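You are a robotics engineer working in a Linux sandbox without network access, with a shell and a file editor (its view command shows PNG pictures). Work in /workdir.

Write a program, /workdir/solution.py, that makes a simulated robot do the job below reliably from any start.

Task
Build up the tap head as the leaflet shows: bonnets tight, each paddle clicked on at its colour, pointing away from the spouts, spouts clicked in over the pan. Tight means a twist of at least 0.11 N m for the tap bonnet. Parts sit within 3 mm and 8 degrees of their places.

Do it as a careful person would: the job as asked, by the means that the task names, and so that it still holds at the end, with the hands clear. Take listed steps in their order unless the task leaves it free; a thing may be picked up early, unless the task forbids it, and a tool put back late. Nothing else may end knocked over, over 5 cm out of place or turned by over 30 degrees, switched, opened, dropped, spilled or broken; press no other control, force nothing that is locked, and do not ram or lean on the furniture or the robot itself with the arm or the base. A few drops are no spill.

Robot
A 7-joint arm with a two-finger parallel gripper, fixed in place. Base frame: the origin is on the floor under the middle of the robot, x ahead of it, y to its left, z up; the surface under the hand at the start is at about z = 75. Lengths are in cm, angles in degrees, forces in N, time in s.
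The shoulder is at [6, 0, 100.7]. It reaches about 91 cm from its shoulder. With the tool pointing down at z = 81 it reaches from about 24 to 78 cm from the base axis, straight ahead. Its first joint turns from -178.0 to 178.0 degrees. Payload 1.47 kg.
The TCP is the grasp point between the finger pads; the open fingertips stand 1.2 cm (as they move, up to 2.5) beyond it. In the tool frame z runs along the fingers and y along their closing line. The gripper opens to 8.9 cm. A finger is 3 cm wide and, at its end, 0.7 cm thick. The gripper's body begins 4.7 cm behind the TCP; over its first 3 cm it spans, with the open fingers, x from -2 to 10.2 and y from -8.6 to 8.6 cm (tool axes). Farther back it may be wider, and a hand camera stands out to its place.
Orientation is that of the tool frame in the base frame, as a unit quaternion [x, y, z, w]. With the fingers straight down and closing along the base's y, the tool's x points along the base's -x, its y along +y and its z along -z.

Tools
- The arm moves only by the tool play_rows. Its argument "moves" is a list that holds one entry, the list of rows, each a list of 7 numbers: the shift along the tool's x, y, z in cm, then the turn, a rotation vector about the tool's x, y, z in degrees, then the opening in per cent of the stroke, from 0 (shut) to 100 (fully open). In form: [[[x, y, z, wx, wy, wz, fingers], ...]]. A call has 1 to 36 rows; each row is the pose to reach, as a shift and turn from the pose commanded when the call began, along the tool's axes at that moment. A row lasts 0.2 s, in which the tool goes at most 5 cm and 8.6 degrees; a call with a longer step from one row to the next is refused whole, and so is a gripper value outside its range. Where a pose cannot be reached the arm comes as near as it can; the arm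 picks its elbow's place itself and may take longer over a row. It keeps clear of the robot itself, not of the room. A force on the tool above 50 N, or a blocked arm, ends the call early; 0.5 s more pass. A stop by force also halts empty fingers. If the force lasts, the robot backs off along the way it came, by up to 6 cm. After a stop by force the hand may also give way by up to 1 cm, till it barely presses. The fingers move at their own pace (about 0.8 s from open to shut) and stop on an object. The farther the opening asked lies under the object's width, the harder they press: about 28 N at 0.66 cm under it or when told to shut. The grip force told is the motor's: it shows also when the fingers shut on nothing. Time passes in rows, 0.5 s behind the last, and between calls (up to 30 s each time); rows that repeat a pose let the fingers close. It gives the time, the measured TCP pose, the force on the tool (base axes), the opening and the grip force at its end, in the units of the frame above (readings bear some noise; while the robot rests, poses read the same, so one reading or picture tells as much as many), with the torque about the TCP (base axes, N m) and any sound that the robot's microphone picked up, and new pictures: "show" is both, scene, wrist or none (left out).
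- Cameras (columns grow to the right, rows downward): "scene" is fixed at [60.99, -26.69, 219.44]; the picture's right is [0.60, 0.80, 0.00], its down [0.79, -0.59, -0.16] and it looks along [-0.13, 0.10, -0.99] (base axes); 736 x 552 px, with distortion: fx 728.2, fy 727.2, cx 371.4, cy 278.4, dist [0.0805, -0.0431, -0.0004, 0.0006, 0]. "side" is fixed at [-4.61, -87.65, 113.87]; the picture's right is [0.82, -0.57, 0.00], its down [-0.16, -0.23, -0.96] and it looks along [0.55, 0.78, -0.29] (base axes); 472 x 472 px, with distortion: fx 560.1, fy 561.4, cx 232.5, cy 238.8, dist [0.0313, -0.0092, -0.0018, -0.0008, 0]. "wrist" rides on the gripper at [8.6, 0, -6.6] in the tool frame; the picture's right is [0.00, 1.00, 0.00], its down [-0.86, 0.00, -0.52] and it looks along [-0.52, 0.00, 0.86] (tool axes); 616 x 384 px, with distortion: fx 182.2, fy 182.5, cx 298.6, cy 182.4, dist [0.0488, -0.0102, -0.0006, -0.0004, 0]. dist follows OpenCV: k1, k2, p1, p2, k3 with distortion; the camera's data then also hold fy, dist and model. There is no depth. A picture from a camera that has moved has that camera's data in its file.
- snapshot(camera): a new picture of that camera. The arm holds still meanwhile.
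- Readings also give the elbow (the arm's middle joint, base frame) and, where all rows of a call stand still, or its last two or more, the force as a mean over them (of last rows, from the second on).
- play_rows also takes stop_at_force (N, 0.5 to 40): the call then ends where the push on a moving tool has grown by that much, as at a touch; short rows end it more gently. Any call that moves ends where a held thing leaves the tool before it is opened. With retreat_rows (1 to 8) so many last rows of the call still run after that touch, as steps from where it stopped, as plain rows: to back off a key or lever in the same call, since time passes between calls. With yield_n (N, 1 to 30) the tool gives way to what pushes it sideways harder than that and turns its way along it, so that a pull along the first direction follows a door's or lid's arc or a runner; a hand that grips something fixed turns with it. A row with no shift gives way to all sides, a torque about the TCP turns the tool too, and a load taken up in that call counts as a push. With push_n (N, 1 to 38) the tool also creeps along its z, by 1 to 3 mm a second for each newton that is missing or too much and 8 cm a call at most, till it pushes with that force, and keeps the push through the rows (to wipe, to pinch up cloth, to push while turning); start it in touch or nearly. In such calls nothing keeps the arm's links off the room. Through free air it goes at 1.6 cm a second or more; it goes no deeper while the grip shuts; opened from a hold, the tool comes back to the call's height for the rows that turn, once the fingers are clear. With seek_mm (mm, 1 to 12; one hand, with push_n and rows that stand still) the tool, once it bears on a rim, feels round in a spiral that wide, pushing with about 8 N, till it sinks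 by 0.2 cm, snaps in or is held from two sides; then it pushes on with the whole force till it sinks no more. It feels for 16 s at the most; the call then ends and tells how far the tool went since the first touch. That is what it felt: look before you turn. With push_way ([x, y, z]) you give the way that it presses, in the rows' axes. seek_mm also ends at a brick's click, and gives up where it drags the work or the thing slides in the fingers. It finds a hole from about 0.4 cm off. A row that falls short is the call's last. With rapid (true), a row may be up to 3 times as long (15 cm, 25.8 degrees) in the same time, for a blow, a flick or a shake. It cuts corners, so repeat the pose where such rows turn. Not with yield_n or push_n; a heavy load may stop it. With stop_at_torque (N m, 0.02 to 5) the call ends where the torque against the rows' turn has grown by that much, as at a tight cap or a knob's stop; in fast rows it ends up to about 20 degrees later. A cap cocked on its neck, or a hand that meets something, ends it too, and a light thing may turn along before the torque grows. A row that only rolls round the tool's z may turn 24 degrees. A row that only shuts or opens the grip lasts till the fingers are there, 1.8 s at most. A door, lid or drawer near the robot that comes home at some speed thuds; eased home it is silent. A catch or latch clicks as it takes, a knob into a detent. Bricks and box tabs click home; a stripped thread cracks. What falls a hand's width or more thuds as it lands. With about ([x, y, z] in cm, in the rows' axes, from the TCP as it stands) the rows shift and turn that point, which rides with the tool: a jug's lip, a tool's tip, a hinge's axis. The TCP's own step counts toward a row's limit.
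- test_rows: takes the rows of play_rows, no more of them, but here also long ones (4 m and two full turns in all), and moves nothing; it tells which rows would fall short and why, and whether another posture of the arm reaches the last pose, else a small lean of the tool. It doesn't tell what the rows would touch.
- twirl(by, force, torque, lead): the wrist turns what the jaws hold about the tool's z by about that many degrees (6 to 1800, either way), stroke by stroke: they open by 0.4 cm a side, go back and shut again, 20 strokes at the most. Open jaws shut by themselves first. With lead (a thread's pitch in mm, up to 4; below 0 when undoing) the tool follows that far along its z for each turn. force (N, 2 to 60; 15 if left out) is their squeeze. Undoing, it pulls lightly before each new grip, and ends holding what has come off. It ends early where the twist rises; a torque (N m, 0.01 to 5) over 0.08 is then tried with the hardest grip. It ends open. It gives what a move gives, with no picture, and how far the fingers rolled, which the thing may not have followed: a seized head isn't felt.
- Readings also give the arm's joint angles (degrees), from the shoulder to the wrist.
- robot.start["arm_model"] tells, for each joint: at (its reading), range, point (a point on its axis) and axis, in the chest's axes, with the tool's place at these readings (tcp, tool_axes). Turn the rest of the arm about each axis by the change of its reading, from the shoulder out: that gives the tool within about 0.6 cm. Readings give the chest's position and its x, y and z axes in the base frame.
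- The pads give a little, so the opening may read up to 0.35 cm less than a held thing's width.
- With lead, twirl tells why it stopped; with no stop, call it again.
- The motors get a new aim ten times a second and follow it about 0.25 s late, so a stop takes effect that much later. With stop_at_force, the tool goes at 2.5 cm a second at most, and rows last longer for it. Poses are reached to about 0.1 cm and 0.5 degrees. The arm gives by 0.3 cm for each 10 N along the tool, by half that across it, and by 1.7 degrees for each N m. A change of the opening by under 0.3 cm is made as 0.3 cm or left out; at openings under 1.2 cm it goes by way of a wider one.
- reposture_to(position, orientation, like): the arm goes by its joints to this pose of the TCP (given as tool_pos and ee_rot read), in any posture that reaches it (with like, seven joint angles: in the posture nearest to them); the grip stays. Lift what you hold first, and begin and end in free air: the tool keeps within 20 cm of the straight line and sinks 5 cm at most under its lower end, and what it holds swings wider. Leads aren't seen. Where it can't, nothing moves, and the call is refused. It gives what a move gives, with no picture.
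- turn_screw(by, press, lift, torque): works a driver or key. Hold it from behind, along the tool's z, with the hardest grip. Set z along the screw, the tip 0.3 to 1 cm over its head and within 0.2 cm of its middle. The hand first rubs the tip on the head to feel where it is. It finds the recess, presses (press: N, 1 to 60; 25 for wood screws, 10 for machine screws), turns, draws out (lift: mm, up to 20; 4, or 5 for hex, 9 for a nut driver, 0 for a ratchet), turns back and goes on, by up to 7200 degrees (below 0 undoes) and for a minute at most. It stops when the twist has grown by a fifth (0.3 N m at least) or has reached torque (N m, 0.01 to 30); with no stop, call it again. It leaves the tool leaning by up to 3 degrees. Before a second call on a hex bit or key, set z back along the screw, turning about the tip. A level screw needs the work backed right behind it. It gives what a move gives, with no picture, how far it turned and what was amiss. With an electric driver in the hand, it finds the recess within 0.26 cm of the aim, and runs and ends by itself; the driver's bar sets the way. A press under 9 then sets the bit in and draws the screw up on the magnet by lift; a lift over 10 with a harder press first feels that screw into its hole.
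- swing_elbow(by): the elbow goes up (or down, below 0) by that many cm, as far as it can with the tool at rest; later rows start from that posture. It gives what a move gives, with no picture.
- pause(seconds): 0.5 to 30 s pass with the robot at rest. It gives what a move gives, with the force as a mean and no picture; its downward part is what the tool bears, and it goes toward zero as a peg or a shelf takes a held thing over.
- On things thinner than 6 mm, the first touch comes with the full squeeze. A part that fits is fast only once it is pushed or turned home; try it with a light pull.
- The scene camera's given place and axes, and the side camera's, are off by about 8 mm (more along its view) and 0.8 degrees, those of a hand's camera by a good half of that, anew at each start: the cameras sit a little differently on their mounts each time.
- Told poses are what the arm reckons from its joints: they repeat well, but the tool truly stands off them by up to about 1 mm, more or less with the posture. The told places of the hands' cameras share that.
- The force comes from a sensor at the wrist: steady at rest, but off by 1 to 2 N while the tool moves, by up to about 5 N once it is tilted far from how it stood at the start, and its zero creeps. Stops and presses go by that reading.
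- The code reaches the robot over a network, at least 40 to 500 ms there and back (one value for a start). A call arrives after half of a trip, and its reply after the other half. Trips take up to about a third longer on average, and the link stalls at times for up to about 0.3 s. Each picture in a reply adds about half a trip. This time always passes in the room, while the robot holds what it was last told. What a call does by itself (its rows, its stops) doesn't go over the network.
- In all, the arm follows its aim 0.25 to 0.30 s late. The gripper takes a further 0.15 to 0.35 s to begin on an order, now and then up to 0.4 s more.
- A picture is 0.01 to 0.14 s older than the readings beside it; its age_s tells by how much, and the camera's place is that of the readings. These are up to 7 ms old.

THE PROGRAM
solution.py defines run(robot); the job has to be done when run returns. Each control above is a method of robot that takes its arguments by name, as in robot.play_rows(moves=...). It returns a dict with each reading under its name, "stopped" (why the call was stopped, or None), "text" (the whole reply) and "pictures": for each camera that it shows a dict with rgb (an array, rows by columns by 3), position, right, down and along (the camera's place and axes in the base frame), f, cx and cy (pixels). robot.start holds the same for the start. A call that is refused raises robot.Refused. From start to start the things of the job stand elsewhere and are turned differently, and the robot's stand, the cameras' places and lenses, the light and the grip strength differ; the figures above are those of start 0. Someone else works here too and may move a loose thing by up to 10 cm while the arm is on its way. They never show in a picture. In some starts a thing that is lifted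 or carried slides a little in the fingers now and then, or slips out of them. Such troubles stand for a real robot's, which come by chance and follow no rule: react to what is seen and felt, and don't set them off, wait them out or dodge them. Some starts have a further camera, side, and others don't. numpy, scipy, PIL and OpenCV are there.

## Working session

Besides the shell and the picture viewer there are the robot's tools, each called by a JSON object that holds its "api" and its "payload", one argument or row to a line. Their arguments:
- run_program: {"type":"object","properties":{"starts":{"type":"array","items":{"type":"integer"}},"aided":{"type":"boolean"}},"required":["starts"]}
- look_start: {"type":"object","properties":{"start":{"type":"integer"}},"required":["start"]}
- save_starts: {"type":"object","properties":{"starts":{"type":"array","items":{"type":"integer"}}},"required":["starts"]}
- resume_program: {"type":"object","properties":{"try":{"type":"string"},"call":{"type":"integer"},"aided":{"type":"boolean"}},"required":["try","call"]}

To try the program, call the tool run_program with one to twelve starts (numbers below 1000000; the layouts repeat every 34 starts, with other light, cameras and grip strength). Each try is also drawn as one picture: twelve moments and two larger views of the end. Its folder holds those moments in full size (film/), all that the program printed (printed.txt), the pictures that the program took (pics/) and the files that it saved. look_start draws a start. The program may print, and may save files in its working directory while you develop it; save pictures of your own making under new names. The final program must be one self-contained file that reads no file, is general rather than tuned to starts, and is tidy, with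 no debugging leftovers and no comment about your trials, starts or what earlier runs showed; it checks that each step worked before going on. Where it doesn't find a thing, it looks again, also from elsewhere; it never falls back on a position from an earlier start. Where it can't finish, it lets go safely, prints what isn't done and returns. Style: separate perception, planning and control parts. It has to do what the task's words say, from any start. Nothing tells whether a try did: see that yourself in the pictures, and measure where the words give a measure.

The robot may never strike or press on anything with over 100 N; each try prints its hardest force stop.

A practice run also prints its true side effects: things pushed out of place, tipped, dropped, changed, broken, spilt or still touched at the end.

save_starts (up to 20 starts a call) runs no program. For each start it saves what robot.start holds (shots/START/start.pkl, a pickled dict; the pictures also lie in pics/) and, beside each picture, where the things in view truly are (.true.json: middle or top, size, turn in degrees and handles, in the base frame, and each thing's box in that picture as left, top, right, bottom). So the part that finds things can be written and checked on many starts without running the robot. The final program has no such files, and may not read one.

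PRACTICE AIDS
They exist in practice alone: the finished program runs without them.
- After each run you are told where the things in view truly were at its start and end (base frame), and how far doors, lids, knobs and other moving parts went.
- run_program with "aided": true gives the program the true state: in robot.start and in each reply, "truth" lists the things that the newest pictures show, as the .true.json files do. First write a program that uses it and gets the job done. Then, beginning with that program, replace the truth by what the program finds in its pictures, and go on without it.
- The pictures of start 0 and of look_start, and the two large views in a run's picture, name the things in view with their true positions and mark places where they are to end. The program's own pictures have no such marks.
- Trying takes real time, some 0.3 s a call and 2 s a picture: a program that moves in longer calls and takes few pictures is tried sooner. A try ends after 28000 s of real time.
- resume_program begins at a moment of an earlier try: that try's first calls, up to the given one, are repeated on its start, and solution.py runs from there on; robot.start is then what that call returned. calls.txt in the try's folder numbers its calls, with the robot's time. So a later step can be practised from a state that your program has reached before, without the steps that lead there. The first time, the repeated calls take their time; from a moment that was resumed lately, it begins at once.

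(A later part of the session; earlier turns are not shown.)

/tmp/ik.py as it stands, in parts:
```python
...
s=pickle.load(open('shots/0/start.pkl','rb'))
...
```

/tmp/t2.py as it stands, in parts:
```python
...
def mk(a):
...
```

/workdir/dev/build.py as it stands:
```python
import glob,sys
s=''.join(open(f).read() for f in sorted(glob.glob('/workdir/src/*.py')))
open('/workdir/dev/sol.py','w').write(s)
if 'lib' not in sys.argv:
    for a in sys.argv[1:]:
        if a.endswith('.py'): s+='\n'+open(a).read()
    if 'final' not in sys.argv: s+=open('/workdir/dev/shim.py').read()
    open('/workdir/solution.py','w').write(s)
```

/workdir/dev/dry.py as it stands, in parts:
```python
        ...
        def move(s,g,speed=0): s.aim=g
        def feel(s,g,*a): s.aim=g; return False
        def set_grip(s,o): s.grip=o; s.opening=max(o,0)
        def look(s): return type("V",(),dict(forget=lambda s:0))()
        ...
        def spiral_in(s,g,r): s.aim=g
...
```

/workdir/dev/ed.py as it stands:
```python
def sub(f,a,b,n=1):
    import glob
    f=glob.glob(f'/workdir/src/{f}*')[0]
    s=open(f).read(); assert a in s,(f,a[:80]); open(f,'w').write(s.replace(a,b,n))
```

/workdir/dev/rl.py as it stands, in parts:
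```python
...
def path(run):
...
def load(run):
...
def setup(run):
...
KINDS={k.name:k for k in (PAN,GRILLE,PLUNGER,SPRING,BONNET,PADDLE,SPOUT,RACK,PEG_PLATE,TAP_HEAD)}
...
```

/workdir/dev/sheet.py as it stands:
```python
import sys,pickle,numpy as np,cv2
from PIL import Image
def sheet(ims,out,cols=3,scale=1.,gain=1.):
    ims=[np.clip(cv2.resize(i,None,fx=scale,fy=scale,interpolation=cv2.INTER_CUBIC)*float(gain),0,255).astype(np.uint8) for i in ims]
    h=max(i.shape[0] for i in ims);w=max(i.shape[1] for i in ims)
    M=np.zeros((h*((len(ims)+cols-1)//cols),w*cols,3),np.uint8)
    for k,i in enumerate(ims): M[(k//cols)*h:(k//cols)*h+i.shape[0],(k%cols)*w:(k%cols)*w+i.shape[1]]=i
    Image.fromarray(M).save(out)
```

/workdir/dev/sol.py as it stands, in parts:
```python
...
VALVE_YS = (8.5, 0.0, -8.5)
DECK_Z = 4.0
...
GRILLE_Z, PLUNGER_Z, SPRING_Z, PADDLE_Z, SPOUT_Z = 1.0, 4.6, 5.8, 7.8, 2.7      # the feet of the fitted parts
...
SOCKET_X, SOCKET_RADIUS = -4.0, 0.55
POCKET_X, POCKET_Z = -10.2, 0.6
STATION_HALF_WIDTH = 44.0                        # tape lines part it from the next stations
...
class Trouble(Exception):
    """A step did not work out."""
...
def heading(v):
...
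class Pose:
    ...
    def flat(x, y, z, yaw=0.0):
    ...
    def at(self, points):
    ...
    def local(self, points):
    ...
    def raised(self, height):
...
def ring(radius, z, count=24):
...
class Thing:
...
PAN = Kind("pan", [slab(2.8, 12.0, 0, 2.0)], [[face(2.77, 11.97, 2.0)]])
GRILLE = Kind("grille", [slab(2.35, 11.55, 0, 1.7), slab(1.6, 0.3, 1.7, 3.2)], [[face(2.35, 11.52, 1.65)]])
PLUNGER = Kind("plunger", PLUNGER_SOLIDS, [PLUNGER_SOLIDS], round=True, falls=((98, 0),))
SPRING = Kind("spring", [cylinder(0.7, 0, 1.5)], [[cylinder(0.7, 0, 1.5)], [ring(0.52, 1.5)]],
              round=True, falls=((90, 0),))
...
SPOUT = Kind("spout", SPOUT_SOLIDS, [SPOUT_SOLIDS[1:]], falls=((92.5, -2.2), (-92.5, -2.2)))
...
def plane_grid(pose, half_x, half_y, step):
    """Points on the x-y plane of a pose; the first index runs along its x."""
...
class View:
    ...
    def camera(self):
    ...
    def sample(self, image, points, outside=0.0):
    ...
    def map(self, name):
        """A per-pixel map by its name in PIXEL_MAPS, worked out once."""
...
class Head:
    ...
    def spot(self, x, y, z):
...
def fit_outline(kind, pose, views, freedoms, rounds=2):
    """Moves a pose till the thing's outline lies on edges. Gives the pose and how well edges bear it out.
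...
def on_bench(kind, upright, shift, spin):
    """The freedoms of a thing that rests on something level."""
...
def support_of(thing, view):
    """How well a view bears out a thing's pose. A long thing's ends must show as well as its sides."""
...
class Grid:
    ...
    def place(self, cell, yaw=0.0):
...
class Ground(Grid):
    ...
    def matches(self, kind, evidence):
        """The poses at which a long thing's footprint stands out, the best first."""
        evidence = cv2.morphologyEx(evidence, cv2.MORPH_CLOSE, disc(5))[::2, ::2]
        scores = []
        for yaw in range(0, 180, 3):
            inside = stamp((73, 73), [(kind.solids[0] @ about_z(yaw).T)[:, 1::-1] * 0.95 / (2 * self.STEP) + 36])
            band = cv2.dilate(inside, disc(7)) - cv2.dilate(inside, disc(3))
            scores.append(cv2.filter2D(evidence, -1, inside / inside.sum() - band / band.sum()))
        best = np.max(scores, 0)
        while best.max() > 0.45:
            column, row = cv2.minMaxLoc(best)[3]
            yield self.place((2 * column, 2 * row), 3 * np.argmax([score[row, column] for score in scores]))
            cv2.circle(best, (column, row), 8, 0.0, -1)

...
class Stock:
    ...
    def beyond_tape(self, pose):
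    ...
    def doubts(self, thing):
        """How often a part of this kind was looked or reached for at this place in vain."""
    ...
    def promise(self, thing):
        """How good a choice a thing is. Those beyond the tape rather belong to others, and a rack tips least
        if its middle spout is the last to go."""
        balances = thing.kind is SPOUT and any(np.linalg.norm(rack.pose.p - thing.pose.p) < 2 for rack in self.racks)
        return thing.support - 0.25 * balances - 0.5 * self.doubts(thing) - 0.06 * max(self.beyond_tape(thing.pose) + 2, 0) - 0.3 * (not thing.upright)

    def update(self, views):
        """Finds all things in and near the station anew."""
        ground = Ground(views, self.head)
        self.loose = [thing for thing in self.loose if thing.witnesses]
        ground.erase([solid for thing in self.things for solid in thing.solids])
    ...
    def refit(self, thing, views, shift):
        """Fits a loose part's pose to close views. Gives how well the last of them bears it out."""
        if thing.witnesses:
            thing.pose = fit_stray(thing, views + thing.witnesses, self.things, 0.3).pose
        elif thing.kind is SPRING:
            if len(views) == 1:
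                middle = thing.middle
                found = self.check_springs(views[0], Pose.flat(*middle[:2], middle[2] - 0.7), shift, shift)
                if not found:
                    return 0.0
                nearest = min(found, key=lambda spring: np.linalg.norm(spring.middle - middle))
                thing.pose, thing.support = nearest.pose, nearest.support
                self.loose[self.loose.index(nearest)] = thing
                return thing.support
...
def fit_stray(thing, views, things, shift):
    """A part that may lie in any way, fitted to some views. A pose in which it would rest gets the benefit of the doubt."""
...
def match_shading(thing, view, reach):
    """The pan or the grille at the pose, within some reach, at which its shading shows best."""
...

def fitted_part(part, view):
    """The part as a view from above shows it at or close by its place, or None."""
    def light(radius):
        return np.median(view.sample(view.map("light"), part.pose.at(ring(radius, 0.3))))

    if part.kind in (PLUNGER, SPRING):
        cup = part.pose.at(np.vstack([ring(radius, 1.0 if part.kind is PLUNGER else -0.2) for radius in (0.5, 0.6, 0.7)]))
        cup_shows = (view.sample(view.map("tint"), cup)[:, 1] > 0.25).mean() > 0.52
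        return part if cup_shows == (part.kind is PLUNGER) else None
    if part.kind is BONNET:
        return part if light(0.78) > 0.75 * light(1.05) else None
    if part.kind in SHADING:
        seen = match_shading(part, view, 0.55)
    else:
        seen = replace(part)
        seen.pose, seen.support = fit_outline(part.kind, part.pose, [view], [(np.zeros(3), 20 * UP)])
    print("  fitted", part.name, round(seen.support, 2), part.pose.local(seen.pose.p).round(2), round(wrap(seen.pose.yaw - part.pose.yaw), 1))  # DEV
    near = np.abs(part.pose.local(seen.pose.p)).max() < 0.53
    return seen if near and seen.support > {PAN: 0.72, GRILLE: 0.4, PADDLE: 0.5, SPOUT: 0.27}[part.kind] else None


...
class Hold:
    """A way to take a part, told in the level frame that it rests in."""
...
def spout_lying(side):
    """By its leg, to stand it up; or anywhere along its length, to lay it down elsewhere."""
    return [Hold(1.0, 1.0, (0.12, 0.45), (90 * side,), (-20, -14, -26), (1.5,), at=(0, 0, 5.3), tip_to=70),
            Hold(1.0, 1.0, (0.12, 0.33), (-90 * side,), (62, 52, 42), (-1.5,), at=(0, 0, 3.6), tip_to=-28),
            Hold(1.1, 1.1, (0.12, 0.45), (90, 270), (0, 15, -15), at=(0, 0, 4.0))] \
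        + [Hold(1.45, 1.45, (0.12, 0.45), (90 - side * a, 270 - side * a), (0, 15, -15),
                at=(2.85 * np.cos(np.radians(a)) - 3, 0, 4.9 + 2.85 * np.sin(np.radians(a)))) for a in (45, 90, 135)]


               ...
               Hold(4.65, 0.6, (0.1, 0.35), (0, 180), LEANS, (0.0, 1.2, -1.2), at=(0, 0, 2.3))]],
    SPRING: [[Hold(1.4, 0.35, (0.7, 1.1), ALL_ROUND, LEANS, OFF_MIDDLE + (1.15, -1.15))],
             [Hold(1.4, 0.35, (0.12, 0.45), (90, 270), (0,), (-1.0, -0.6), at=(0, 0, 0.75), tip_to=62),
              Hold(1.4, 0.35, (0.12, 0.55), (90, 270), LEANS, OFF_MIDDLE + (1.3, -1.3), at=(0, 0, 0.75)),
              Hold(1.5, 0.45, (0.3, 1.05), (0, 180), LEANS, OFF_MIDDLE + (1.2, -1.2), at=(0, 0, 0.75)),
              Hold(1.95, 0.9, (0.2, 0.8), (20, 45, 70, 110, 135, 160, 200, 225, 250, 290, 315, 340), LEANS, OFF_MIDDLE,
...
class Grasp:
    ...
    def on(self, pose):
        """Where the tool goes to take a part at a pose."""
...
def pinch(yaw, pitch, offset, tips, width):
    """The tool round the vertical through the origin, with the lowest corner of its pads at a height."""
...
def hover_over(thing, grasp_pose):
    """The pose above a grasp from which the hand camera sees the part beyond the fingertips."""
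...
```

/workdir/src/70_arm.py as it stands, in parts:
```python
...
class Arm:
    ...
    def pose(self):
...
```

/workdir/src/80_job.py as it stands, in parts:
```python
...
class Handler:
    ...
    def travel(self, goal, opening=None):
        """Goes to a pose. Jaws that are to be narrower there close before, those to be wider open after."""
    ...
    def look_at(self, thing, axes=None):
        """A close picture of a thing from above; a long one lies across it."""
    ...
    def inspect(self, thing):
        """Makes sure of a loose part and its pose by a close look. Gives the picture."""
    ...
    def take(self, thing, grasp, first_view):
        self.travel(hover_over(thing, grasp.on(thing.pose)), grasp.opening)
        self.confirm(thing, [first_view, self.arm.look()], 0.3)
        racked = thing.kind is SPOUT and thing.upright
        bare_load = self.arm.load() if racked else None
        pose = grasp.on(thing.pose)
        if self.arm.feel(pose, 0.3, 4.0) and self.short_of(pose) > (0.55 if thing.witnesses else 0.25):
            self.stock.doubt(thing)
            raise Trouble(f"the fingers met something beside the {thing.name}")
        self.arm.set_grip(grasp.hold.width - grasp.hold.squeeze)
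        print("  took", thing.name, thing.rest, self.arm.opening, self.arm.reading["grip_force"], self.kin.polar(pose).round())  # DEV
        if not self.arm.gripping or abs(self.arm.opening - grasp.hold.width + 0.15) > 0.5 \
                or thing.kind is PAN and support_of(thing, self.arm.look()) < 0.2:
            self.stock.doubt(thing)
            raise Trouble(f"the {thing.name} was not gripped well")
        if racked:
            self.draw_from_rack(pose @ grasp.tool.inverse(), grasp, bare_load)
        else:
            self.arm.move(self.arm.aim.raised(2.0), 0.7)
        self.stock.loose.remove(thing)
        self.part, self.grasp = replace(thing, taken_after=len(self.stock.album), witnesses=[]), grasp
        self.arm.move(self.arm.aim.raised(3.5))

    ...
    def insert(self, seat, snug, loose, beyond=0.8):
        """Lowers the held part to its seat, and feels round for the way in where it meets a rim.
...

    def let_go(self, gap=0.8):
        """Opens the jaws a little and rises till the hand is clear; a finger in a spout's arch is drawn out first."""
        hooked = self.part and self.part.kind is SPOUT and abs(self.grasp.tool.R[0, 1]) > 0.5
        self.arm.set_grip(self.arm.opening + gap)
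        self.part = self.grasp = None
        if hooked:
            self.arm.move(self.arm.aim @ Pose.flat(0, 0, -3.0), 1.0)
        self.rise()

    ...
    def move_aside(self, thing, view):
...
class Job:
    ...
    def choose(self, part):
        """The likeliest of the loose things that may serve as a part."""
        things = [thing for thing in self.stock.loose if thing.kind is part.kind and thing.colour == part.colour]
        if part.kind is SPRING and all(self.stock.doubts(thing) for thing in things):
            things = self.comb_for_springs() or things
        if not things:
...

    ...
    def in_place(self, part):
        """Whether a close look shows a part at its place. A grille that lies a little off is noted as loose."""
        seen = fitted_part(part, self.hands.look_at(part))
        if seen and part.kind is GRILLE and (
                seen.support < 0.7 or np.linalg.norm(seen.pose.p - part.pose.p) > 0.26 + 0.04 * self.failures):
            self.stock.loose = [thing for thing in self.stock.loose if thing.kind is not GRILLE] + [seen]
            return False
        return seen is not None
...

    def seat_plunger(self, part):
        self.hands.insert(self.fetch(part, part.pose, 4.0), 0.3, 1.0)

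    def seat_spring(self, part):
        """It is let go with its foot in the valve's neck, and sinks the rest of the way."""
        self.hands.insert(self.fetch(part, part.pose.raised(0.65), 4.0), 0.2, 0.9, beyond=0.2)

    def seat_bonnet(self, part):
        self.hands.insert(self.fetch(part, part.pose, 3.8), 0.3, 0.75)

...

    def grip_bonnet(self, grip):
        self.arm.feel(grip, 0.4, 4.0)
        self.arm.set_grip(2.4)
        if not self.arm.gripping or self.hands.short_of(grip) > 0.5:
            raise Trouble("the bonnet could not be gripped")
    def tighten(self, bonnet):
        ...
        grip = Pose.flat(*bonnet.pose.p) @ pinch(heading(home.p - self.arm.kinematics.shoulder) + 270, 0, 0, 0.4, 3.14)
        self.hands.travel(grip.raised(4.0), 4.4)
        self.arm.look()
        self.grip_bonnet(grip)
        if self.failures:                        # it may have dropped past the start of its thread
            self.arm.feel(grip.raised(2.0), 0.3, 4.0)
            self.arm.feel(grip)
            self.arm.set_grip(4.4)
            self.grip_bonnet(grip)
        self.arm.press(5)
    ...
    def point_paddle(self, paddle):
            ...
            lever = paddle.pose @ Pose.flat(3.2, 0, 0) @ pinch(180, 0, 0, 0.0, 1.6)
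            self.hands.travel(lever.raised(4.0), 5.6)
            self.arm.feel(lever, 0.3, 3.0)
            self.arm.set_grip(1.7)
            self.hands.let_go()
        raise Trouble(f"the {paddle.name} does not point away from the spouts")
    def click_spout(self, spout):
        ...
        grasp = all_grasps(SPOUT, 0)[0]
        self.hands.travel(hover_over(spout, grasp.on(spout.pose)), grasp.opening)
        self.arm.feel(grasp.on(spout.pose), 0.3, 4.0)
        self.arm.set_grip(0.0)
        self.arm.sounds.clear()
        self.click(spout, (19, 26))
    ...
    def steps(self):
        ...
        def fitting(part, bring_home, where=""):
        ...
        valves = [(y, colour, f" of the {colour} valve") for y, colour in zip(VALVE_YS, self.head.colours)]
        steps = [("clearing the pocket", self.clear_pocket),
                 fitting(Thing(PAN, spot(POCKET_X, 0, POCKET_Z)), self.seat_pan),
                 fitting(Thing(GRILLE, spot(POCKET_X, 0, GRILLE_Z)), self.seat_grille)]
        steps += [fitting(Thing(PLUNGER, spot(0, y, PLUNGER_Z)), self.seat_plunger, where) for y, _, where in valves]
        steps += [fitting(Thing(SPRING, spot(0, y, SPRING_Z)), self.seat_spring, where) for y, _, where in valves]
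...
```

```bash
cd /workdir && cat > /tmp/t8.py <<'EOF'
from rl import *
log=load('027_start181')
for i in list(range(139,147))+list(range(157,169)):
    n,kw,r,w=log[i]
    if 'opening' in r: print(i,n,round(kw['moves'][0][-1][6]*.0887,2) if 'moves' in kw else '',r['opening'],r['grip_force'],r['ft_force'],r['clock'])
EOF
dev/py /tmp/t8.py; grep -h "took spring" runs/02[2367]*/out.txt | awk '{print $4,$5,$6}' | sort -k1,1 -k3,3n | awk '{printf "%s/%s/%s  ",$1,$2,$3}'
```

```text
139 play_rows 3.0 2.97 0.0 [0.5, -0.3, -0.4] 253.9
140 play_rows 1.05 1.43 21.9 [0.5, -0.3, -0.5] 256.6
141 play_rows 1.05 1.43 22.1 [0.1, 0.0, -0.4] 258.1
142 play_rows 1.05 1.43 21.4 [0.2, 0.1, -0.3] 259.3
143 play_rows 1.05 1.43 22.0 [0.4, 0.0, -0.3] 263.1
145 play_rows 1.05 1.43 21.4 [0.0, -0.1, 0.5] 266.1
146 play_rows 1.05 1.36 22.3 [0.1, 0.2, -0.3] 270.7
157 play_rows 3.0 2.97 0.0 [0.2, 0.0, 0.0] 287.5
158 play_rows 1.05 1.41 6.0 [0.1, 0.0, -0.1] 293.6
159 play_rows 1.05 1.41 6.0 [0.6, 0.2, -0.4] 295.2
160 play_rows 1.05 1.41 5.4 [0.3, 0.5, -0.3] 296.3
161 play_rows 1.05 1.41 5.7 [0.1, -0.1, -0.4] 299.7
163 play_rows 1.05 1.36 5.6 [0.3, -0.1, 0.6] 302.8
164 play_rows 1.05 1.36 5.5 [0.5, 0.1, 1.4] 306.1
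165 play_rows 1.05 1.36 6.1 [0.3, 0.0, 0.5] 307.4
166 play_rows 1.05 1.36 5.9 [0.4, 0.1, 1.0] 318.0
167 play_rows 1.05 1.36 5.9 [0.5, 0.2, 0.9] 319.3
168 play_rows 1.05 1.36 6.0 [0.0, 0.1, 0.8] 331.4
0/1.01/0.0  0/1.41/6.0  0/1.47/15.0  0/1.48/15.1  0/1.47/15.2  0/1.47/15.3  0/1.48/15.3  0/1.47/15.4  0/1.48/15.4  0/1.47/15.5  0/1.47/15.6  0/1.47/15.6  0/1.47/15.6  0/1.48/15.6  0/1.44/15.7  0/1.47/15.7  0/1.47/15.7  0/1.48/15.7  0/1.43/15.8  0/1.48/15.9  0/1.48/15.9  0/1.44/16.0  0/1.47/16.0  0/1.47/16.0  0/1.47/16.0  0/1.44/16.1  0/1.47/16.1  0/1.48/16.1  0/1.48/16.2  0/1.36/16.3  0/1.44/16.3  0/1.48/16.3  0/1.44/16.4  0/1.45/16.4  0/1.47/16.4  0/1.43/16.5  0/1.45/16.5  0/1.36/16.6  0/1.44/16.6  0/1.44/16.7  0/1.44/16.7  0/1.45/16.7  0/1.48/16.8  0/1.36/16.9  0/1.43/16.9  0/1.44/16.9  0/1.44/16.9  0/1.45/16.9  0/1.36/17.0  0/1.37/17.0  0/1.4/17.0  0/1.4/17.0  0/1.36/17.3  0/1.36/17.4  0/1.4/17.4  0/1.48/17.5  0/1.48/17.5  0/1.36/17.6  0/1.39/17.6  0/1.36/17.7  0/1.36/17.7  0/1.36/17.7  0/1.4/17.7  0/1.4/17.8  0/1.41/17.8  0/1.48/17.8  0/1.36/17.9  0/1.36/17.9  0/1.36/17.9  0/1.4/18.0  0/1.37/18.1  0/1.4/18.1  0/1.44/18.1  0/1.44/18.2  0/1.48/18.2  0/1.48/18.2  0/1.36/18.3  0/1.37/18.4  0/1.4/18.4  0/1.36/18.5  0/1.48/18.8  0/1.48/18.8  0/1.48/18.9  0/1.43/19.0  0/1.48/19.1  0/1.44/19.3  0/1.44/19.5  0/1.48/19.5  0/1.47/21.6  0/1.43/21.9  0/1.43/22.3  1/1.36/5.3  1/1.36/6.2  1/1.36/22.0  
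```

```bash
cd /workdir && cat > /tmp/t9.py <<'EOF'
from rl import *
import os,json
for run in sorted(glob.glob('/workdir/runs/02[367]_start*')):
    if not os.path.exists(run+'/log.pkl'): continue
    try: log,vs,rig,head=setup(os.path.basename(run))
    except Exception: continue
    for v in vs:
        if 'in_place' in v.where and any('seat_grille' in w for *_,w in log[v.i-12:v.i]):
            g=Thing(GRILLE,head.spot(POCKET_X,0,GRILLE_Z)); s=match_shading(g,v,.55)
            T={t['name']:t for t in v.truth or []}
            tg=[t for n,t in T.items() if 'grille' in n]; tp=[t for n,t in T.items() if 'pan' in n]; th=[t for n,t in T.items() if 'head' in n or 'body' in n]
            print(run[-12:],round(s.support,2),'seen',g.pose.local(s.pose.p)[:2].round(2),'true',tg and g.pose.local(tg[0]['centre'])[:2].round(2),'pan',tp and g.pose.local(tp[0]['centre'])[:2].round(2),'cam',g.pose.local(v.camera.p).round(1))
print(list(T))
ys=[]
for f in glob.glob('/workdir/shots/*/pics/*scene*.true.json'):
    d=json.load(open(f)); d=d if isinstance(d,list) else d.get('things',d)
    ys.append(d)
print(len(ys),ys[0][0])
EOF
dev/py /tmp/t9.py
```

```text
023_start145 0.83 seen [ 0.27 -0.14] true [ 0.24 -0.13] pan [ 0.14 -0.03] cam [ 0.7  0.2 15. ]
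023_start145 0.85 seen [ 0.23 -0.05] true [0.14 0.07] pan [0.04 0.07] cam [ 0.6  0.3 14.9]
023_start153 0.84 seen [-0.   -0.05] true [-0.21  0.02] pan [-0.21  0.02] cam [ 0.1  0.4 14.6]
023_start154 0.77 seen [ 0.09 -0.09] true [0.02 0.  ] pan [0.02 0.  ] cam [ 0.4 -0.2 15. ]
023_start156 0.83 seen [ 0.05 -0.  ] true [-0.1  0. ] pan [-0.03 -0.07] cam [ 0.1  0.3 17.9]
023_start158 0.88 seen [ 0.05 -0.  ] true [-0.01 -0.03] pan [0.09 0.07] cam [-0.7  0.  14.3]
023_start159 0.86 seen [-0.    0.05] true [-0.04  0.08] pan [-0.04  0.08] cam [-0.7 -0.3 17.6]
023_start162 0.83 seen [-0.05  0.09] true [-0.12 -0.01] pan [-0.02  0.09] cam [-0.   0.2 15.2]
023_start163 0.82 seen [ 0.14 -0.09] true [-0.02  0.01] pan [0.08 0.01] cam [-0.5  0.3 16.8]
023_start165 0.81 seen [ 0.05 -0.05] true [0.03 0.  ] pan [0.03 0.  ] cam [-0.  -0.2 18.7]
023_start169 0.89 seen [-0.14 -0.05] true [-0.19 -0.13] pan [ 0.01 -0.03] cam [ 0.5 -0.5 18.6]
026_start167 0.8 seen [ 0.14 -0.05] true [-0.   -0.08] pan [-0.    0.02] cam [ 0.2  0.3 15.4]
026_start170 0.87 seen [0.   0.18] true [0.05 0.03] pan [0.05 0.13] cam [ 0.3  0.4 17.8]
026_start171 0.78 seen [ 0.23 -0.05] true [-0.08 -0.11] pan [ 0.02 -0.01] cam [ 0.1  0.6 16. ]
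026_start172 0.76 seen [ 0.05 -0.05] true [ 0.07 -0.01] pan [ 0.07 -0.01] cam [ 0.4  0.  18.4]
026_start174 0.83 seen [ 0.09 -0.05] true [ 0.08 -0.04] pan [0.18 0.06] cam [-0.   0.2 15.7]
026_start175 0.42 seen [-0.05 -0.18] true [-0.04 -0.19] pan [-0.25 -0.12] cam [ 0.2  0.3 14.8]
026_start175 0.81 seen [0.37 0.37] true [0.32 0.3 ] pan [0.18 0.16] cam [ 0.2  0.5 14.5]
026_start175 0.8 seen [0.32 0.14] true [0.32 0.02] pan [0.18 0.02] cam [ 0.2  0.5 14.7]
026_start175 0.81 seen [0.37 0.18] true [0.32 0.02] pan [0.18 0.16] cam [ 0.2  0.4 14.8]
027_start178 0.83 seen [-0.09  0.18] true [-0.2   0.21] pan [0.01 0.14] cam [ 0.2  0.  14.9]
027_start179 0.84 seen [ 0.   -0.05] true [-0.04  0.  ] pan [0.06 0.  ] cam [ 0.3 -0.  15.9]
027_start181 0.86 seen [0.14 0.  ] true [0.01 0.02] pan [0.01 0.02] cam [-0.3  0.3 14.8]
027_start182 0.79 seen [ 0.28 -0.09] true [ 0.38 -0.09] pan [0.18 0.01] cam [-0.1  0.2 17.8]
027_start183 0.8 seen [0. 0.] true [-0.04 -0.11] pan [ 0.1  -0.11] cam [-0.1  0.2 17.9]
027_start184 0.93 seen [0. 0.] true [0.01 0.03] pan [0.01 0.03] cam [-0.3 -0.  15.3]
027_start185 0.84 seen [0.32 0.  ] true [0.26 0.  ] pan [0.16 0.1 ] cam [ 0.3 -0.2 14.8]
['drip pan', 'drip grille', 'tap plunger', 'tap spring', 'tap bonnet', 'red tap paddle', 'spout', 'yellow tap paddle', 'blue tap paddle']
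34 {'name': 'drip pan', 'centre': [31.7, 19.4, 76.0], 'size': [24.0, 5.6, 2.0], 'yaw': -93.0, 'tilt': 0, 'foot_top_z': [75.0, 77.0], 'box': [330, 327, 424, 443]}
```

```bash
cd /workdir && cat > /tmp/t10.py <<'EOF'
from rl import *
import os,json
R=[];tiles=[]
for run in sorted(glob.glob('/workdir/runs/02[367]_start*')):
    if not os.path.exists(run+'/log.pkl'): continue
    try: log,vs,rig,head=setup(os.path.basename(run))
    except Exception: continue
    for v in vs:
        if 'in_place' in v.where and any('seat_grille' in w for *_,w in log[v.i-12:v.i]):
            g=Thing(GRILLE,head.spot(POCKET_X,0,GRILLE_Z)); s=match_shading(g,v,.55)
            T={t['name']:t for t in v.truth or []}
            tr=g.pose.local(T['drip grille']['centre'])[:2]
            o,su=fit_outline(GRILLE,s.pose,[v],on_bench(GRILLE,True,.12,.3),1)
            L=v.map('light')
            C=plane_grid(Pose.flat(0,0,0),.3,.3,.02).reshape(-1,1,3); sc=0
            for y in VALVE_YS: sc=sc+v.sample(L,head.pose.at(C+[SOCKET_X,y,DECK_Z]+ring(.65,0))).mean(1)-v.sample(L,head.pose.at(C+[SOCKET_X,y,DECK_Z]+ring(.45,0))).mean(1)
            R.append([*(g.pose.local(s.pose.p)[:2]-tr),*(g.pose.local(o.p)[:2]-tr),*C[sc.argmax(),0,:2]])
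            if len(tiles)<4:
                P=plane_grid((g.pose@Pose.flat(*tr,1.8)),3.2,4,.02); im=np.clip(v.sample(v.rgb,P)*230/v.map('level'),0,255).astype(np.uint8).copy()
                for x in (-2.35,-1.85,0,1.85,2.35): im[int((x+3.2)/.02),::6]=(255,0,0)
                tiles.append(im)
R=np.array(R); print(R.mean(0).round(3),R.std(0).round(3)); print(np.corrcoef(R.T).round(2))
cv2.imwrite('v/a.png',np.vstack([np.hstack(tiles[:2]),np.hstack(tiles[2:])])[...,::-1])
ys={}
for f in glob.glob('/workdir/shots/*/pics/*scene*.true.json'):
    d=json.load(open(f)); h=[t for t in d if t['name'] not in ('drip pan','drip grille','spout') and 'tap ' not in t['name']]
    for t in h: ys.setdefault(t['name'],0)
print(ys)
EOF
dev/py /tmp/t10.py; ls /tmp/stock_* 2>/dev/null | wc -l; cat dev/surveys.py
```

```text
[ 0.063  0.011  0.056 -0.015 -0.179 -0.137] [0.082 0.073 0.11  0.111 0.118 0.161]
[[ 1.   -0.17  0.75  0.07 -0.05 -0.05]
 [-0.17  1.   -0.29  0.47  0.01  0.07]
 [ 0.75 -0.29  1.   -0.11  0.23  0.2 ]
 [ 0.07  0.47 -0.11  1.   -0.11 -0.05]
 [-0.05  0.01  0.23 -0.11  1.    0.97]
 [-0.05  0.07  0.2  -0.05  0.97  1.  ]]
116
"""all recorded surveys: (run, k, views, head, rig, true things, fixed)"""
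from rl import *
import os,sys
def surveys(run):
    log,vs,rig,head=setup(run); groups=[]; prev=None
    for v in vs:
        if 'survey' in v.where or 'calibrate' in v.where:
            if not prev or len(groups[-1])>=(18 if len(groups)==1 else 10) : groups.append([])
            groups[-1].append(v); prev=True
        else: prev=False
    for k,g in enumerate(groups):
        if len(g)<10: continue
        T={}
        for v in g:
            for t in v.truth or []:
                key=next((q for q in T if q[0]==t['name'] and np.linalg.norm(np.array(q[1])-t['centre'])<.4),(t['name'],tuple(t['centre']))); T[key]=t
        T=[x for x in map(true_thing,T.values()) if x]
        onhead=lambda t: abs(head.pose.local(t.middle)[1])<12 and t.middle[2]>76.5 and -12<head.pose.local(t.middle)[0]<3 and not(t.kind is SPRING and t.middle[2]<78)
        fixed=[Thing(TAP_HEAD,head.pose)]+[t for t in T if onhead(t)]
        yield k,g,head,rig,[t for t in T if not onhead(t)],fixed,Kinematics(log[0][2])
def aided_runs():
    return [os.path.basename(p) for p in sorted(glob.glob('/workdir/runs/0*')) if int(os.path.basename(p)[:3])>=14 and os.path.exists(p+'/log.pkl') and 'truth' in load(os.path.basename(p))[0][2] and not p.endswith(('014_start5','014_start16','015_start53'))]
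PLACES={PAN:(POCKET_X,0,.6),GRILLE:(POCKET_X,0,1),PLUNGER:(0,8.5,4.6),SPRING:(0,0,6.3),BONNET:(0,0,6.6),PADDLE:(0,0,7.8),SPOUT:(-4,0,2.7)}
def check(run):
  res=[]
  for k,g,head,rig,T,fixed,kin in surveys(run):
    if k>2: break
    st=Stock(head,fixed); st.update(g); out=[]
    H=lambda t: head.pose.local(t.middle)[:2].round().astype(int).tolist()
    for t in T:
        d=min([np.linalg.norm(t.middle-h.middle) for h in st.loose if h.kind is t.kind]+[9])
        x,y=H(t)
        if d>.7 and not (t.kind is SPRING and -14<x<-5 and abs(y)<14): out.append(f'MISS {t.name}{H(t)}')
    for h in st.loose:
        if h.kind in PLACES and h.kind is not SPOUT and st.beyond_tape(h.pose)<3 and min([np.linalg.norm(t.middle-h.middle) for t in T if h.kind is t.kind]+[9])>.7: out.append(f'false {h.name}{H(h)}{h.support:.2f}')
    pickle.dump((head.pose.p,head.pose.R,head.colours,[(t.kind.name,t.pose.p,t.pose.R,t.colour,t.support,t.kind.solids if t.kind.name=='leaflet' else None) for t in fixed+st.loose],len(fixed),st.unknown.astype(np.float16),[(t.kind.name,t.pose.p,t.pose.R) for t in T]),open(f'/tmp/stock_{run}_{k}.pkl','wb'))
    for v in g: v.forget()
    if out: res.append(f"{run} {k} {' | '.join(out)}")
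  return res
if __name__=='__main__':
    from multiprocessing import Pool
    cv2.setNumThreads(1)
    with Pool(2,maxtasksperchild=1) as p:
        for r in p.imap(check,sys.argv[1:] or aided_runs()):
            for l in r: print(l,flush=True)Traceback (most recent call last):
  File "/tmp/t10.py", line 26, in <module>
    d=json.load(open(f)); h=[t for t in d if t['name'] not in ('drip pan','drip grille','spout') and 'tap ' not in t['name']]
                                             ~^^^^^^^^
TypeError: string indices must be integers, not 'str'
```

View /workdir/v/a.png

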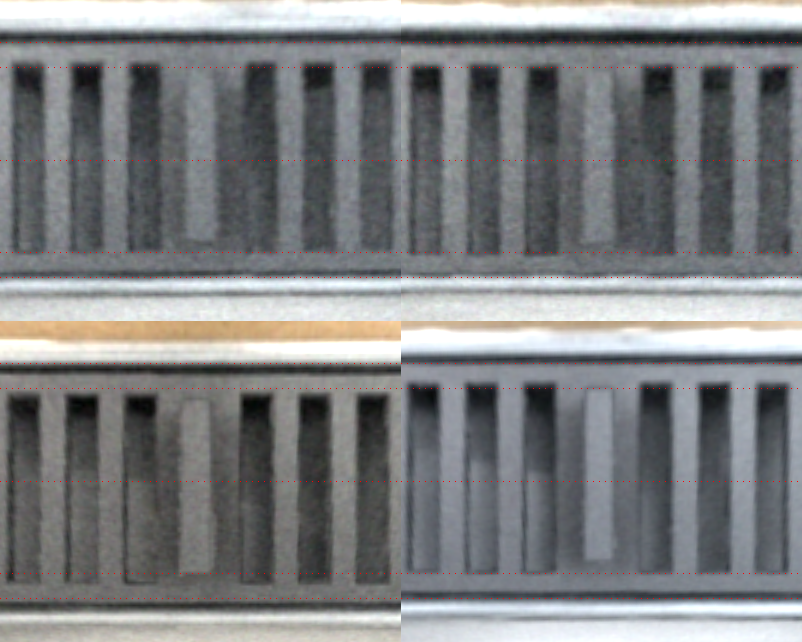

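```bash
cd /workdir && cat > /tmp/t11.py <<'EOF'
from rl import *
Y={};X={}
for f in glob.glob('/tmp/stock_*_0.pkl'):
    hp,hR,_,things,nf,_,T=pickle.load(open(f,'rb')); h=Pose(hp,hR)
    for n,p,R in T:
        t=Thing(KINDS[n],Pose(p,R)); Y.setdefault(n,[]).append(abs(h.local(t.middle)[1])); X.setdefault(n,[]).append(h.local(t.middle)[0])
    for n,p,R,*_ in things:
        if n in('spout rack','peg plate'): Y.setdefault(n,[]).append(abs(h.local(p)[1])); X.setdefault(n,[]).append(h.local(p)[0])
for n,y in Y.items(): print(n,len(y),np.sort(y)[-5:].round(1),'x',np.min(X[n]).round(),np.max(X[n]).round())
EOF
dev/py /tmp/t11.py; grep -h "seen" runs/027_start18[25]/out.txt | awk '$4<0.5' | cut -c1-90 | head -20
```

```text
pan 65 [22.5 24.2 24.3 24.3 24.3] x -26.0 -20.0
grille 65 [24.2 24.4 24.4 35.  35.1] x -26.0 -12.0
plunger 195 [43.4 43.4 43.5 43.6 44.1] x -29.0 17.0
spring 195 [42.6 42.9 43.  43.  43.1] x -29.0 16.0
bonnet 195 [45.  45.  45.  45.  45.1] x -26.0 19.0
paddle 195 [44.8 45.9 46.  47.3 47.4] x -26.0 18.0
spout 131 [29.4 29.4 29.5 30.3 30.4] x -20.0 3.0
spout rack 65 [25.1 26.3 26.3 26.4 26.4] x -13.0 2.0
peg plate 65 [24.1 24.1 25.  25.  25. ] x -10.0 3.0
[152]   seen grille 0.36 [-0.    0.02] [44.04  2.45 76.95]
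[155]   seen grille 0.43 [-0.01 -0.02] [44.03  2.43 76.94]
[175]   seen plunger 0.44 [-0.01  0.01] [44.09 37.91 75.  ]
[192]   seen plunger 0.44 [0.01 0.  ] [64.33 41.39 75.  ]
[206]   seen plunger 0.42 [-0.   -0.07] [60.85  7.86 75.  ]
[209]   seen plunger 0.37 [0.01 0.01] [60.86  7.87 75.  ]
[228]   seen spring 0.47 [0. 0.] [37.88 14.71 75.  ]
[245]   seen spring 0.49 [0. 0.] [38.89 -0.57 75.  ]
[262]   seen spring 0.31 [0. 0.] [50.62 27.8  76.  ]
[308]   seen spring 0.21 [0. 0.] [71.6  27.03 75.  ]
[45]   seen spring 0.36 [0. 0.] [42.05  4.72 76.24]
[84]   seen grille 0.19 [ 0.23 -0.08] [ 34.87 -12.19  74.99]
[164]   seen plunger 0.37 [-0.09 -0.21] [61.85  4.28 74.99]
[167]   seen plunger 0.39 [0.   0.01] [61.85  4.29 74.99]
[184]   seen plunger 0.43 [ 0.01 -0.02] [61.45 28.59 74.99]
[201]   seen plunger 0.44 [-0.01 -0.  ] [57.91 29.37 74.99]
[235]   seen spring 0.44 [0. 0.] [46.27 34.6  75.  ]
[252]   seen spring 0.42 [0. 0.] [44.78 17.38 75.  ]
[269]   seen spring 0.44 [0. 0.] [54.32 37.12 75.  ]
[287]   seen bonnet 0.46 [0. 0.] [43.36 41.81 74.99]
```

```bash
cd /workdir && cat > /tmp/e2.py <<'EOF'
from ed import sub
# 2 spring / plunger check
sub('35','''def fitted_part(part, view):''','''def stem_stands(plunger, view):
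    """Whether a view from above shows the light tip of a plunger's stem over the middle of its valve."""
    light = cv2.GaussianBlur(view.map("light"), (0, 0), 1.0) / view.map("level")
    tips = plane_grid(plunger.pose.raised(4.6), 0.3, 0.3, 0.05).reshape(-1, 1, 3)
    tip, around = (view.sample(light, tips + ring(radius, 0, 12)) for radius in (0.12, 0.42))
    return (tip.mean(1) - np.median(around, 1)).max() > 0.72


def plunger_under(spring):
    return Thing(PLUNGER, spring.pose.raised(PLUNGER_Z - SPRING_Z))


def fitted_part(part, view):''')
sub('35','''        cup = part.pose.at(np.vstack([ring(radius, 1.0 if part.kind is PLUNGER else -0.2) for radius in (0.5, 0.6, 0.7)]))
        cup_shows = (view.sample(view.map("tint"), cup)[:, 1] > 0.25).mean() > 0.52
        return part if cup_shows == (part.kind is PLUNGER) else None
''','''        plunger = part if part.kind is PLUNGER else plunger_under(part)
        cup = plunger.pose.at(np.vstack([ring(radius, 1.0) for radius in (0.5, 0.6, 0.7)]))
        cup_shows = (view.sample(view.map("tint"), cup)[:, 1] > 0.25).mean() > 0.52
        return part if stem_stands(plunger, view) and cup_shows == (part.kind is PLUNGER) else None
''')
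sub('80','''        """It is let go with its foot in the valve's neck, and sinks the rest of the way."""
''','''        """It is let go with its foot in the valve's neck, and sinks the rest of the way."""
        for thing in [thing for thing in self.stock.loose if np.linalg.norm(thing.middle - part.middle) < 3]:
            self.hands.move_aside(thing, self.hands.inspect(thing))
        self.right_stem(plunger_under(part))
''')
sub('80','''    def seat_spring(self, part):''','''    def right_stem(self, plunger):
        """Sees that a plunger stands straight in its valve; jaws that close on its stem from two sides right it."""
        outward = heading(plunger.pose.p - self.arm.kinematics.shoulder)
        for yaw in (180, 270, 225, 135):
            if stem_stands(plunger, self.hands.look_at(plunger)):
                return
            self.hands.nip(Pose.flat(*plunger.pose.p, outward) @ pinch(yaw, 0, 0, 3.2, 0.6), 4.4, 0.3)
            self.hands.let_go()
        raise Trouble("the plunger does not stand straight")

    def seat_spring(self, part):''')
sub('80','''    def let_go(self, gap=0.8):''','''    def nip(self, pose, opening, closed):
        """Comes down round something that stays where it is, and closes the jaws on it."""
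        self.travel(pose.raised(4.0), opening)
        self.arm.look()
        self.arm.feel(pose, 0.3, 4.0)
        self.arm.set_grip(closed)

    def let_go(self, gap=0.8):''')
sub('80','''            self.hands.travel(lever.raised(4.0), 5.6)
            self.arm.feel(lever, 0.3, 3.0)
            self.arm.set_grip(1.7)
''','''            self.hands.nip(lever, 5.6, 1.7)
''')
sub('80','''        self.hands.travel(hover_over(spout, grasp.on(spout.pose)), grasp.opening)
        self.arm.feel(grasp.on(spout.pose), 0.3, 4.0)
        self.arm.set_grip(0.0)
''','''        self.hands.nip(grasp.on(spout.pose), grasp.opening, 0.0, 8.0)
''')
sub('80','''    def nip(self, pose, opening, closed):''','''    def nip(self, pose, opening, closed, height=4.0):''')
sub('80','''        self.travel(pose.raised(4.0), opening)
        self.arm.look()
        self.arm.feel(pose, 0.3, 4.0)''','''        self.travel(pose.raised(height), opening)
        self.arm.look()
        self.arm.move(pose.raised(height))
        self.arm.feel(pose, 0.3, 4.0)''')
sub('80','''    def grip_bonnet(self, grip):
        self.arm.feel(grip, 0.4, 4.0)
        self.arm.set_grip(2.4)
''','''    def grip_bonnet(self, grip):
        self.hands.nip(grip, 4.4, 2.4)
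''')
sub('80','''        self.hands.travel(grip.raised(4.0), 4.4)
        self.arm.look()
        self.grip_bonnet(grip)
''','''        self.grip_bonnet(grip)
''')
sub('80','''            self.arm.set_grip(4.4)
            self.grip_bonnet(grip)''','''            self.hands.let_go(1.2)
            self.grip_bonnet(grip)''')
# spring squeeze
sub('55','Hold(1.4, 0.35, (0.7, 1.1)','Hold(1.4, 0.7, (0.7, 1.1)')
sub('55','Hold(1.4, 0.35, (0.12, 0.45)','Hold(1.4, 0.7, (0.12, 0.45)')
sub('55','Hold(1.4, 0.35, (0.12, 0.55)','Hold(1.4, 0.7, (0.12, 0.55)')
sub('55','Hold(1.5, 0.45, (0.3, 1.05)','Hold(1.5, 0.7, (0.3, 1.05)')
sub('80','''        self.arm.set_grip(grasp.hold.width - grasp.hold.squeeze)
''','''        self.arm.set_grip(grasp.hold.width - grasp.hold.squeeze)
        if self.arm.gripping and self.arm.reading["grip_force"] < 12:
            self.arm.set_grip(self.arm.grip - 0.6)
''')
# 8
sub('55','''Hold(1.1, 1.1, (0.12, 0.45), (90, 270), (0, 15, -15), at=(0, 0, 4.0))''','''Hold(1.3, 1.3, (0.12, 0.45), (90, 270), (0, 15, -15), at=(0, 0, 4.6))''')
sub('30','''        """How good a choice a thing is. Those beyond the tape rather belong to others, and a rack tips least
        if its middle spout is the last to go."""
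        balances = thing.kind is SPOUT and any(np.linalg.norm(rack.pose.p - thing.pose.p) < 2 for rack in self.racks)
        return thing.support - 0.25 * balances - 0.5 * self.doubts(thing) - 0.06 * max(self.beyond_tape(thing.pose) + 2, 0) - 0.3 * (not thing.upright)
''','''        """How good a choice a thing is.

        A dropped part comes first, those beyond the tape rather belong to others, and a rack tips least if its
        middle spout is the last to go.
        """
        balances = thing.kind is SPOUT and any(np.linalg.norm(rack.pose.p - thing.pose.p) < 2 for rack in self.racks)
        return (thing.support + 0.8 * bool(thing.witnesses) - 0.3 * (not thing.upright) - 0.25 * balances
                - 0.5 * self.doubts(thing) - 0.06 * max(self.beyond_tape(thing.pose) + 2, 0))
''')
# 9
sub('30','''            thing.pose = fit_stray(thing, views + thing.witnesses, self.things, 0.3).pose
''','''            thing.pose = fit_stray(thing, views + thing.witnesses, self.things, 0.3).pose
            return max(support_of(thing, view) for view in views)
''')
sub('30','''        best = np.max(scores, 0)
''','''        best = np.max(scores, 0) * (np.abs(np.arange(evidence.shape[1]) * 2 * self.STEP - self.HALF[1]) < STATION_HALF_WIDTH - 4)
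''')
sub('80','''        things = [thing for thing in self.stock.loose if thing.kind is part.kind and thing.colour == part.colour]
''','''        things = [thing for thing in self.stock.loose if thing.kind is part.kind and thing.colour == part.colour
                  and self.stock.beyond_tape(thing.pose) < 4 + 2 * self.failures]
''')
# 10
sub('80','''        """Whether a close look shows a part at its place. A grille that lies a little off is noted as loose."""
        seen = fitted_part(part, self.hands.look_at(part))
        if seen and part.kind is GRILLE and (
                seen.support < 0.7 or np.linalg.norm(seen.pose.p - part.pose.p) > 0.26 + 0.04 * self.failures):
''','''        """Whether a close look shows a part at its place. A grille that rides on the pan's rim is noted as loose."""
        seen = fitted_part(part, self.hands.look_at(part))
        if seen and part.kind is GRILLE and seen.support < 0.7:
''')
sub('80','''    def seat_plunger(self, part):''','''    def centre_grille(self, grille):
        """Slides the grille by its tab to the middle of its play, if it lies off that."""
        tab = pinch(180, 0, 0, 1.9, 0.6)
        for allowed in (0.19, 0.22, 0.25, 0.28):
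            seen = fitted_part(grille, self.hands.look_at(grille))
            if not seen:
                raise Trouble("the grille does not show in the pan")
            if np.linalg.norm(seen.pose.p - grille.pose.p) < allowed:
                return
            self.hands.nip(Pose(seen.pose.p, grille.pose.R) @ tab, 2.2, 0.0)
            self.arm.spiral_in(grille.pose @ tab, 0.0)
            self.hands.let_go()
        raise Trouble("the grille does not stay in the middle of the pan")

    def seat_plunger(self, part):''')
sub('80','''        steps = [("clearing the pocket", self.clear_pocket),
                 fitting(Thing(PAN, spot(POCKET_X, 0, POCKET_Z)), self.seat_pan),
                 fitting(Thing(GRILLE, spot(POCKET_X, 0, GRILLE_Z)), self.seat_grille)]
''','''        pan, grille = Thing(PAN, spot(POCKET_X, 0, POCKET_Z)), Thing(GRILLE, spot(POCKET_X, 0, GRILLE_Z))
        steps = [("clearing the pocket", self.clear_pocket), fitting(pan, self.seat_pan),
                 fitting(grille, self.seat_grille), ("centring the grille", partial(self.centre_grille, grille))]
''')
EOF
dev/py /tmp/e2.py && python dev/build.py lib
cat > /tmp/t12.py <<'EOF'
from rl import *
sys.path.insert(0,'/tmp')
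from t2 import A,mk
for tag,k,z in (('seat_spring',SPRING,SPRING_Z),('seat_plunger',PLUNGER,PLUNGER_Z)):
    print(tag,[(a[0],a[1]) for a in A if a[2]==tag and not fitted_part(Thing(k,mk(a)[1].raised(z)),mk(a)[0])])
EOF
dev/py /tmp/t12.py; cat dev/dry.py | head -60; time dev/py dev/dry.py 2>&1 | tail -12
```

```text
seat_spring [('027_start179', 158), ('027_start179', 216), ('027_start181', 173)]
seat_plunger []
"""dry run of the planning over recorded stocks"""
from rl import *
import os,sys,time
KINDS={k.name:k for k in (PAN,GRILLE,PLUNGER,SPRING,BONNET,PADDLE,SPOUT,RACK,PEG_PLATE,TAP_HEAD)}
def load_stock(f):
    hp,hR,hc,things,nf,unk,T=pickle.load(open(f,'rb')); head=Head(Pose(hp,hR),hc)
    things=[Thing(KINDS.get(n) or Kind(n,sol,[]),Pose(p,R),c,s) for n,p,R,c,s,sol in things]
    T=[Thing(KINDS[n],Pose(p,R),support=.8) for n,p,R in T]
    loose=[t for t in things[nf:] if t.kind is not SPRING]+[t for t in T if t.kind is SPRING]
    return Stock(head,things[:nf],loose,unk.astype(np.float32))
_settled=Thing.settled
def settled(t,floor):
    if t.kind is SPRING and abs(t.pose.R[2,2])>.75: return replace(t,pose=Pose.flat(*t.middle[:2],floor))
    return _settled(t,floor)
Thing.settled=settled
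def fake(st,s):
    kin=Kinematics(s); head=st.head; mount=told_tool(s).inverse()@told_camera(s['pictures']['wrist']); out=[]
    home=kin.from_polar([45,heading(head.pose.p-kin.shoulder),100,0,0,180])
    class A:
        kinematics=kin; rig=Rig(mount); opening=FULL_OPENING; grip=FULL_OPENING; aim=home; reading={'grip_force':0,'joint angles':[0]*7,'stopped':'twist'}; sounds=[]; gripping=True
        pose=property(lambda s:s.aim); wrist=property(lambda s:180-kin.polar(s.aim)[5])
        def follow(s,p,speed=0): s.aim=p[-1]; s.opening=s.grip
        def move(s,g,speed=0): s.aim=g
        def feel(s,g,*a): s.aim=g; return False
        def set_grip(s,o): s.grip=o; s.opening=max(o,0)
        def look(s): return type("V",(),dict(forget=lambda s:0))()
        def load(s): return 0
        def spiral_in(s,g,r): s.aim=g
        def press(s,*a,**k): pass
        def roll(s,*a,**k): return 200
        def twirl(s,*a,**k): return 880
    job=Job.__new__(Job); arm=job.arm=A(); h=job.hands=Handler(arm,st); job.head=head; job.stock=st; job.failures=False; job.clicked=[]
    h.confirm=lambda *a:None; sol.print=lambda *a:None; sol.support_of=lambda *a:1; sol.fitted_part=lambda p,v:replace(p,support=1)
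    job.click=lambda p,f: job.clicked.append(p); job.look_round=lambda:None
    h.insert=lambda seat,*a,**k: arm.move(seat); h.short_of=lambda s:0
    take=h.take
    def take2(t,g,v):
        arm.set_grip=lambda o:(setattr(arm,'grip',o),setattr(arm,'opening',g.hold.width)); take(t,g,v); del arm.set_grip
    h.take=take2
    h.search_springs=lambda area,hx,hy:(h.look_down(area.at(face(hx,hy,1.5)),13),[t for t in st.loose if t.kind is SPRING and (np.abs(area.local(t.middle)[:2])<[hx+1,hy+1]).all()])[1]
    aside_=h.move_aside
    def aside(t,*a):
        if not (t.kind is SPRING and t.bottom>75.3): out.append(f'(stage {t.name}{head.pose.local(t.middle)[:2].round().astype(int).tolist()}{t.rest or ""})')
        job.last=t; return aside_(t,*a)
    h.move_aside=aside
    insp=h.inspect
    def insp2(t): job.last=t; return insp(t)
    h.inspect=insp2
    job.comb_for_springs=lambda:[]
    return job,out,home
def dry(f,verbose=False):
    st=load_stock(f); run=os.path.basename(f)[6:-6]; job,out,home=fake(st,load(run)[0][2]); job.last=None
    for what,step in job.steps():
        for k in range(3):
            try: step(); break
            except Trouble as e:
                t=job.last; out.append(f'FAIL {what[8:22]} {t and st.head.pose.local(t.middle)[:2].round().tolist()} r{job.arm.kinematics.polar(t.pose)[0] if t else 0:.0f}: {e}')
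                if verbose: import traceback; traceback.print_exc(); return job
                job.hands.part=job.hands.grasp=None; job.arm.aim=home; job.arm.__dict__.pop('set_grip',0)
                if 'in sight' in str(e): break
AttributeError: 'V' object has no attribute 'map'
"""

The above exception was the direct cause of the following exception:

Traceback (most recent call last):
  File "/workdir/dev/dry.py", line 67, in <module>
    for r in p.imap(dry,[f'/tmp/stock_{a}_0.pkl' for a in sys.argv[1:]] or [fs[k] for k in sorted(fs)]):
             ~~~~~~^^^^^^^^^^^^^^^^^^^^^^^^^^^^^^^^^^^^^^^^^^^^^^^^^^^^^^^^^^^^^^^^^^^^^^^^^^^^^^^^^^^^
AttributeError: 'V' object has no attribute 'map'
real	0m4.514s
user	0m8.479s
sys	0m0.256s
```

```bash
cd /workdir && sed -i 's/sol.support_of=lambda \*a:1;/sol.support_of=lambda *a:1; sol.stem_stands=lambda *a:1;/; s/reading={.grip_force.:0,/reading={"grip_force":20,/' dev/dry.py && time dev/py dev/dry.py 2>&1 | cut -c1-220 | tail -22
```

```text
[30, 31] missing
022_start141 L5 (stage blue paddle[15, -20])
018_start112 L10 (stage spring[-3, 31]1)
018_start113 L11 (stage spring[-15, 11]1) | (stage spring[-22, 16]1)
023_start153 L17 (stage yellow paddle[1, -31])
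017_start87 L19 (stage spring[-9, 31]1)
017_start92 L24 (stage spring[-15, -8]1) | (stage spring[-20, 4]1) | (stage yellow paddle[-14, -32])
017_start96 L28 (stage spring[-7, 15]1) | (stage spring[-20, 14]1)
real	2m25.111s
user	4m45.078s
sys	0m1.867s
```

```bash
cd /workdir && python dev/build.py && grep -c INJECTED solution.py
```

```text
0
```

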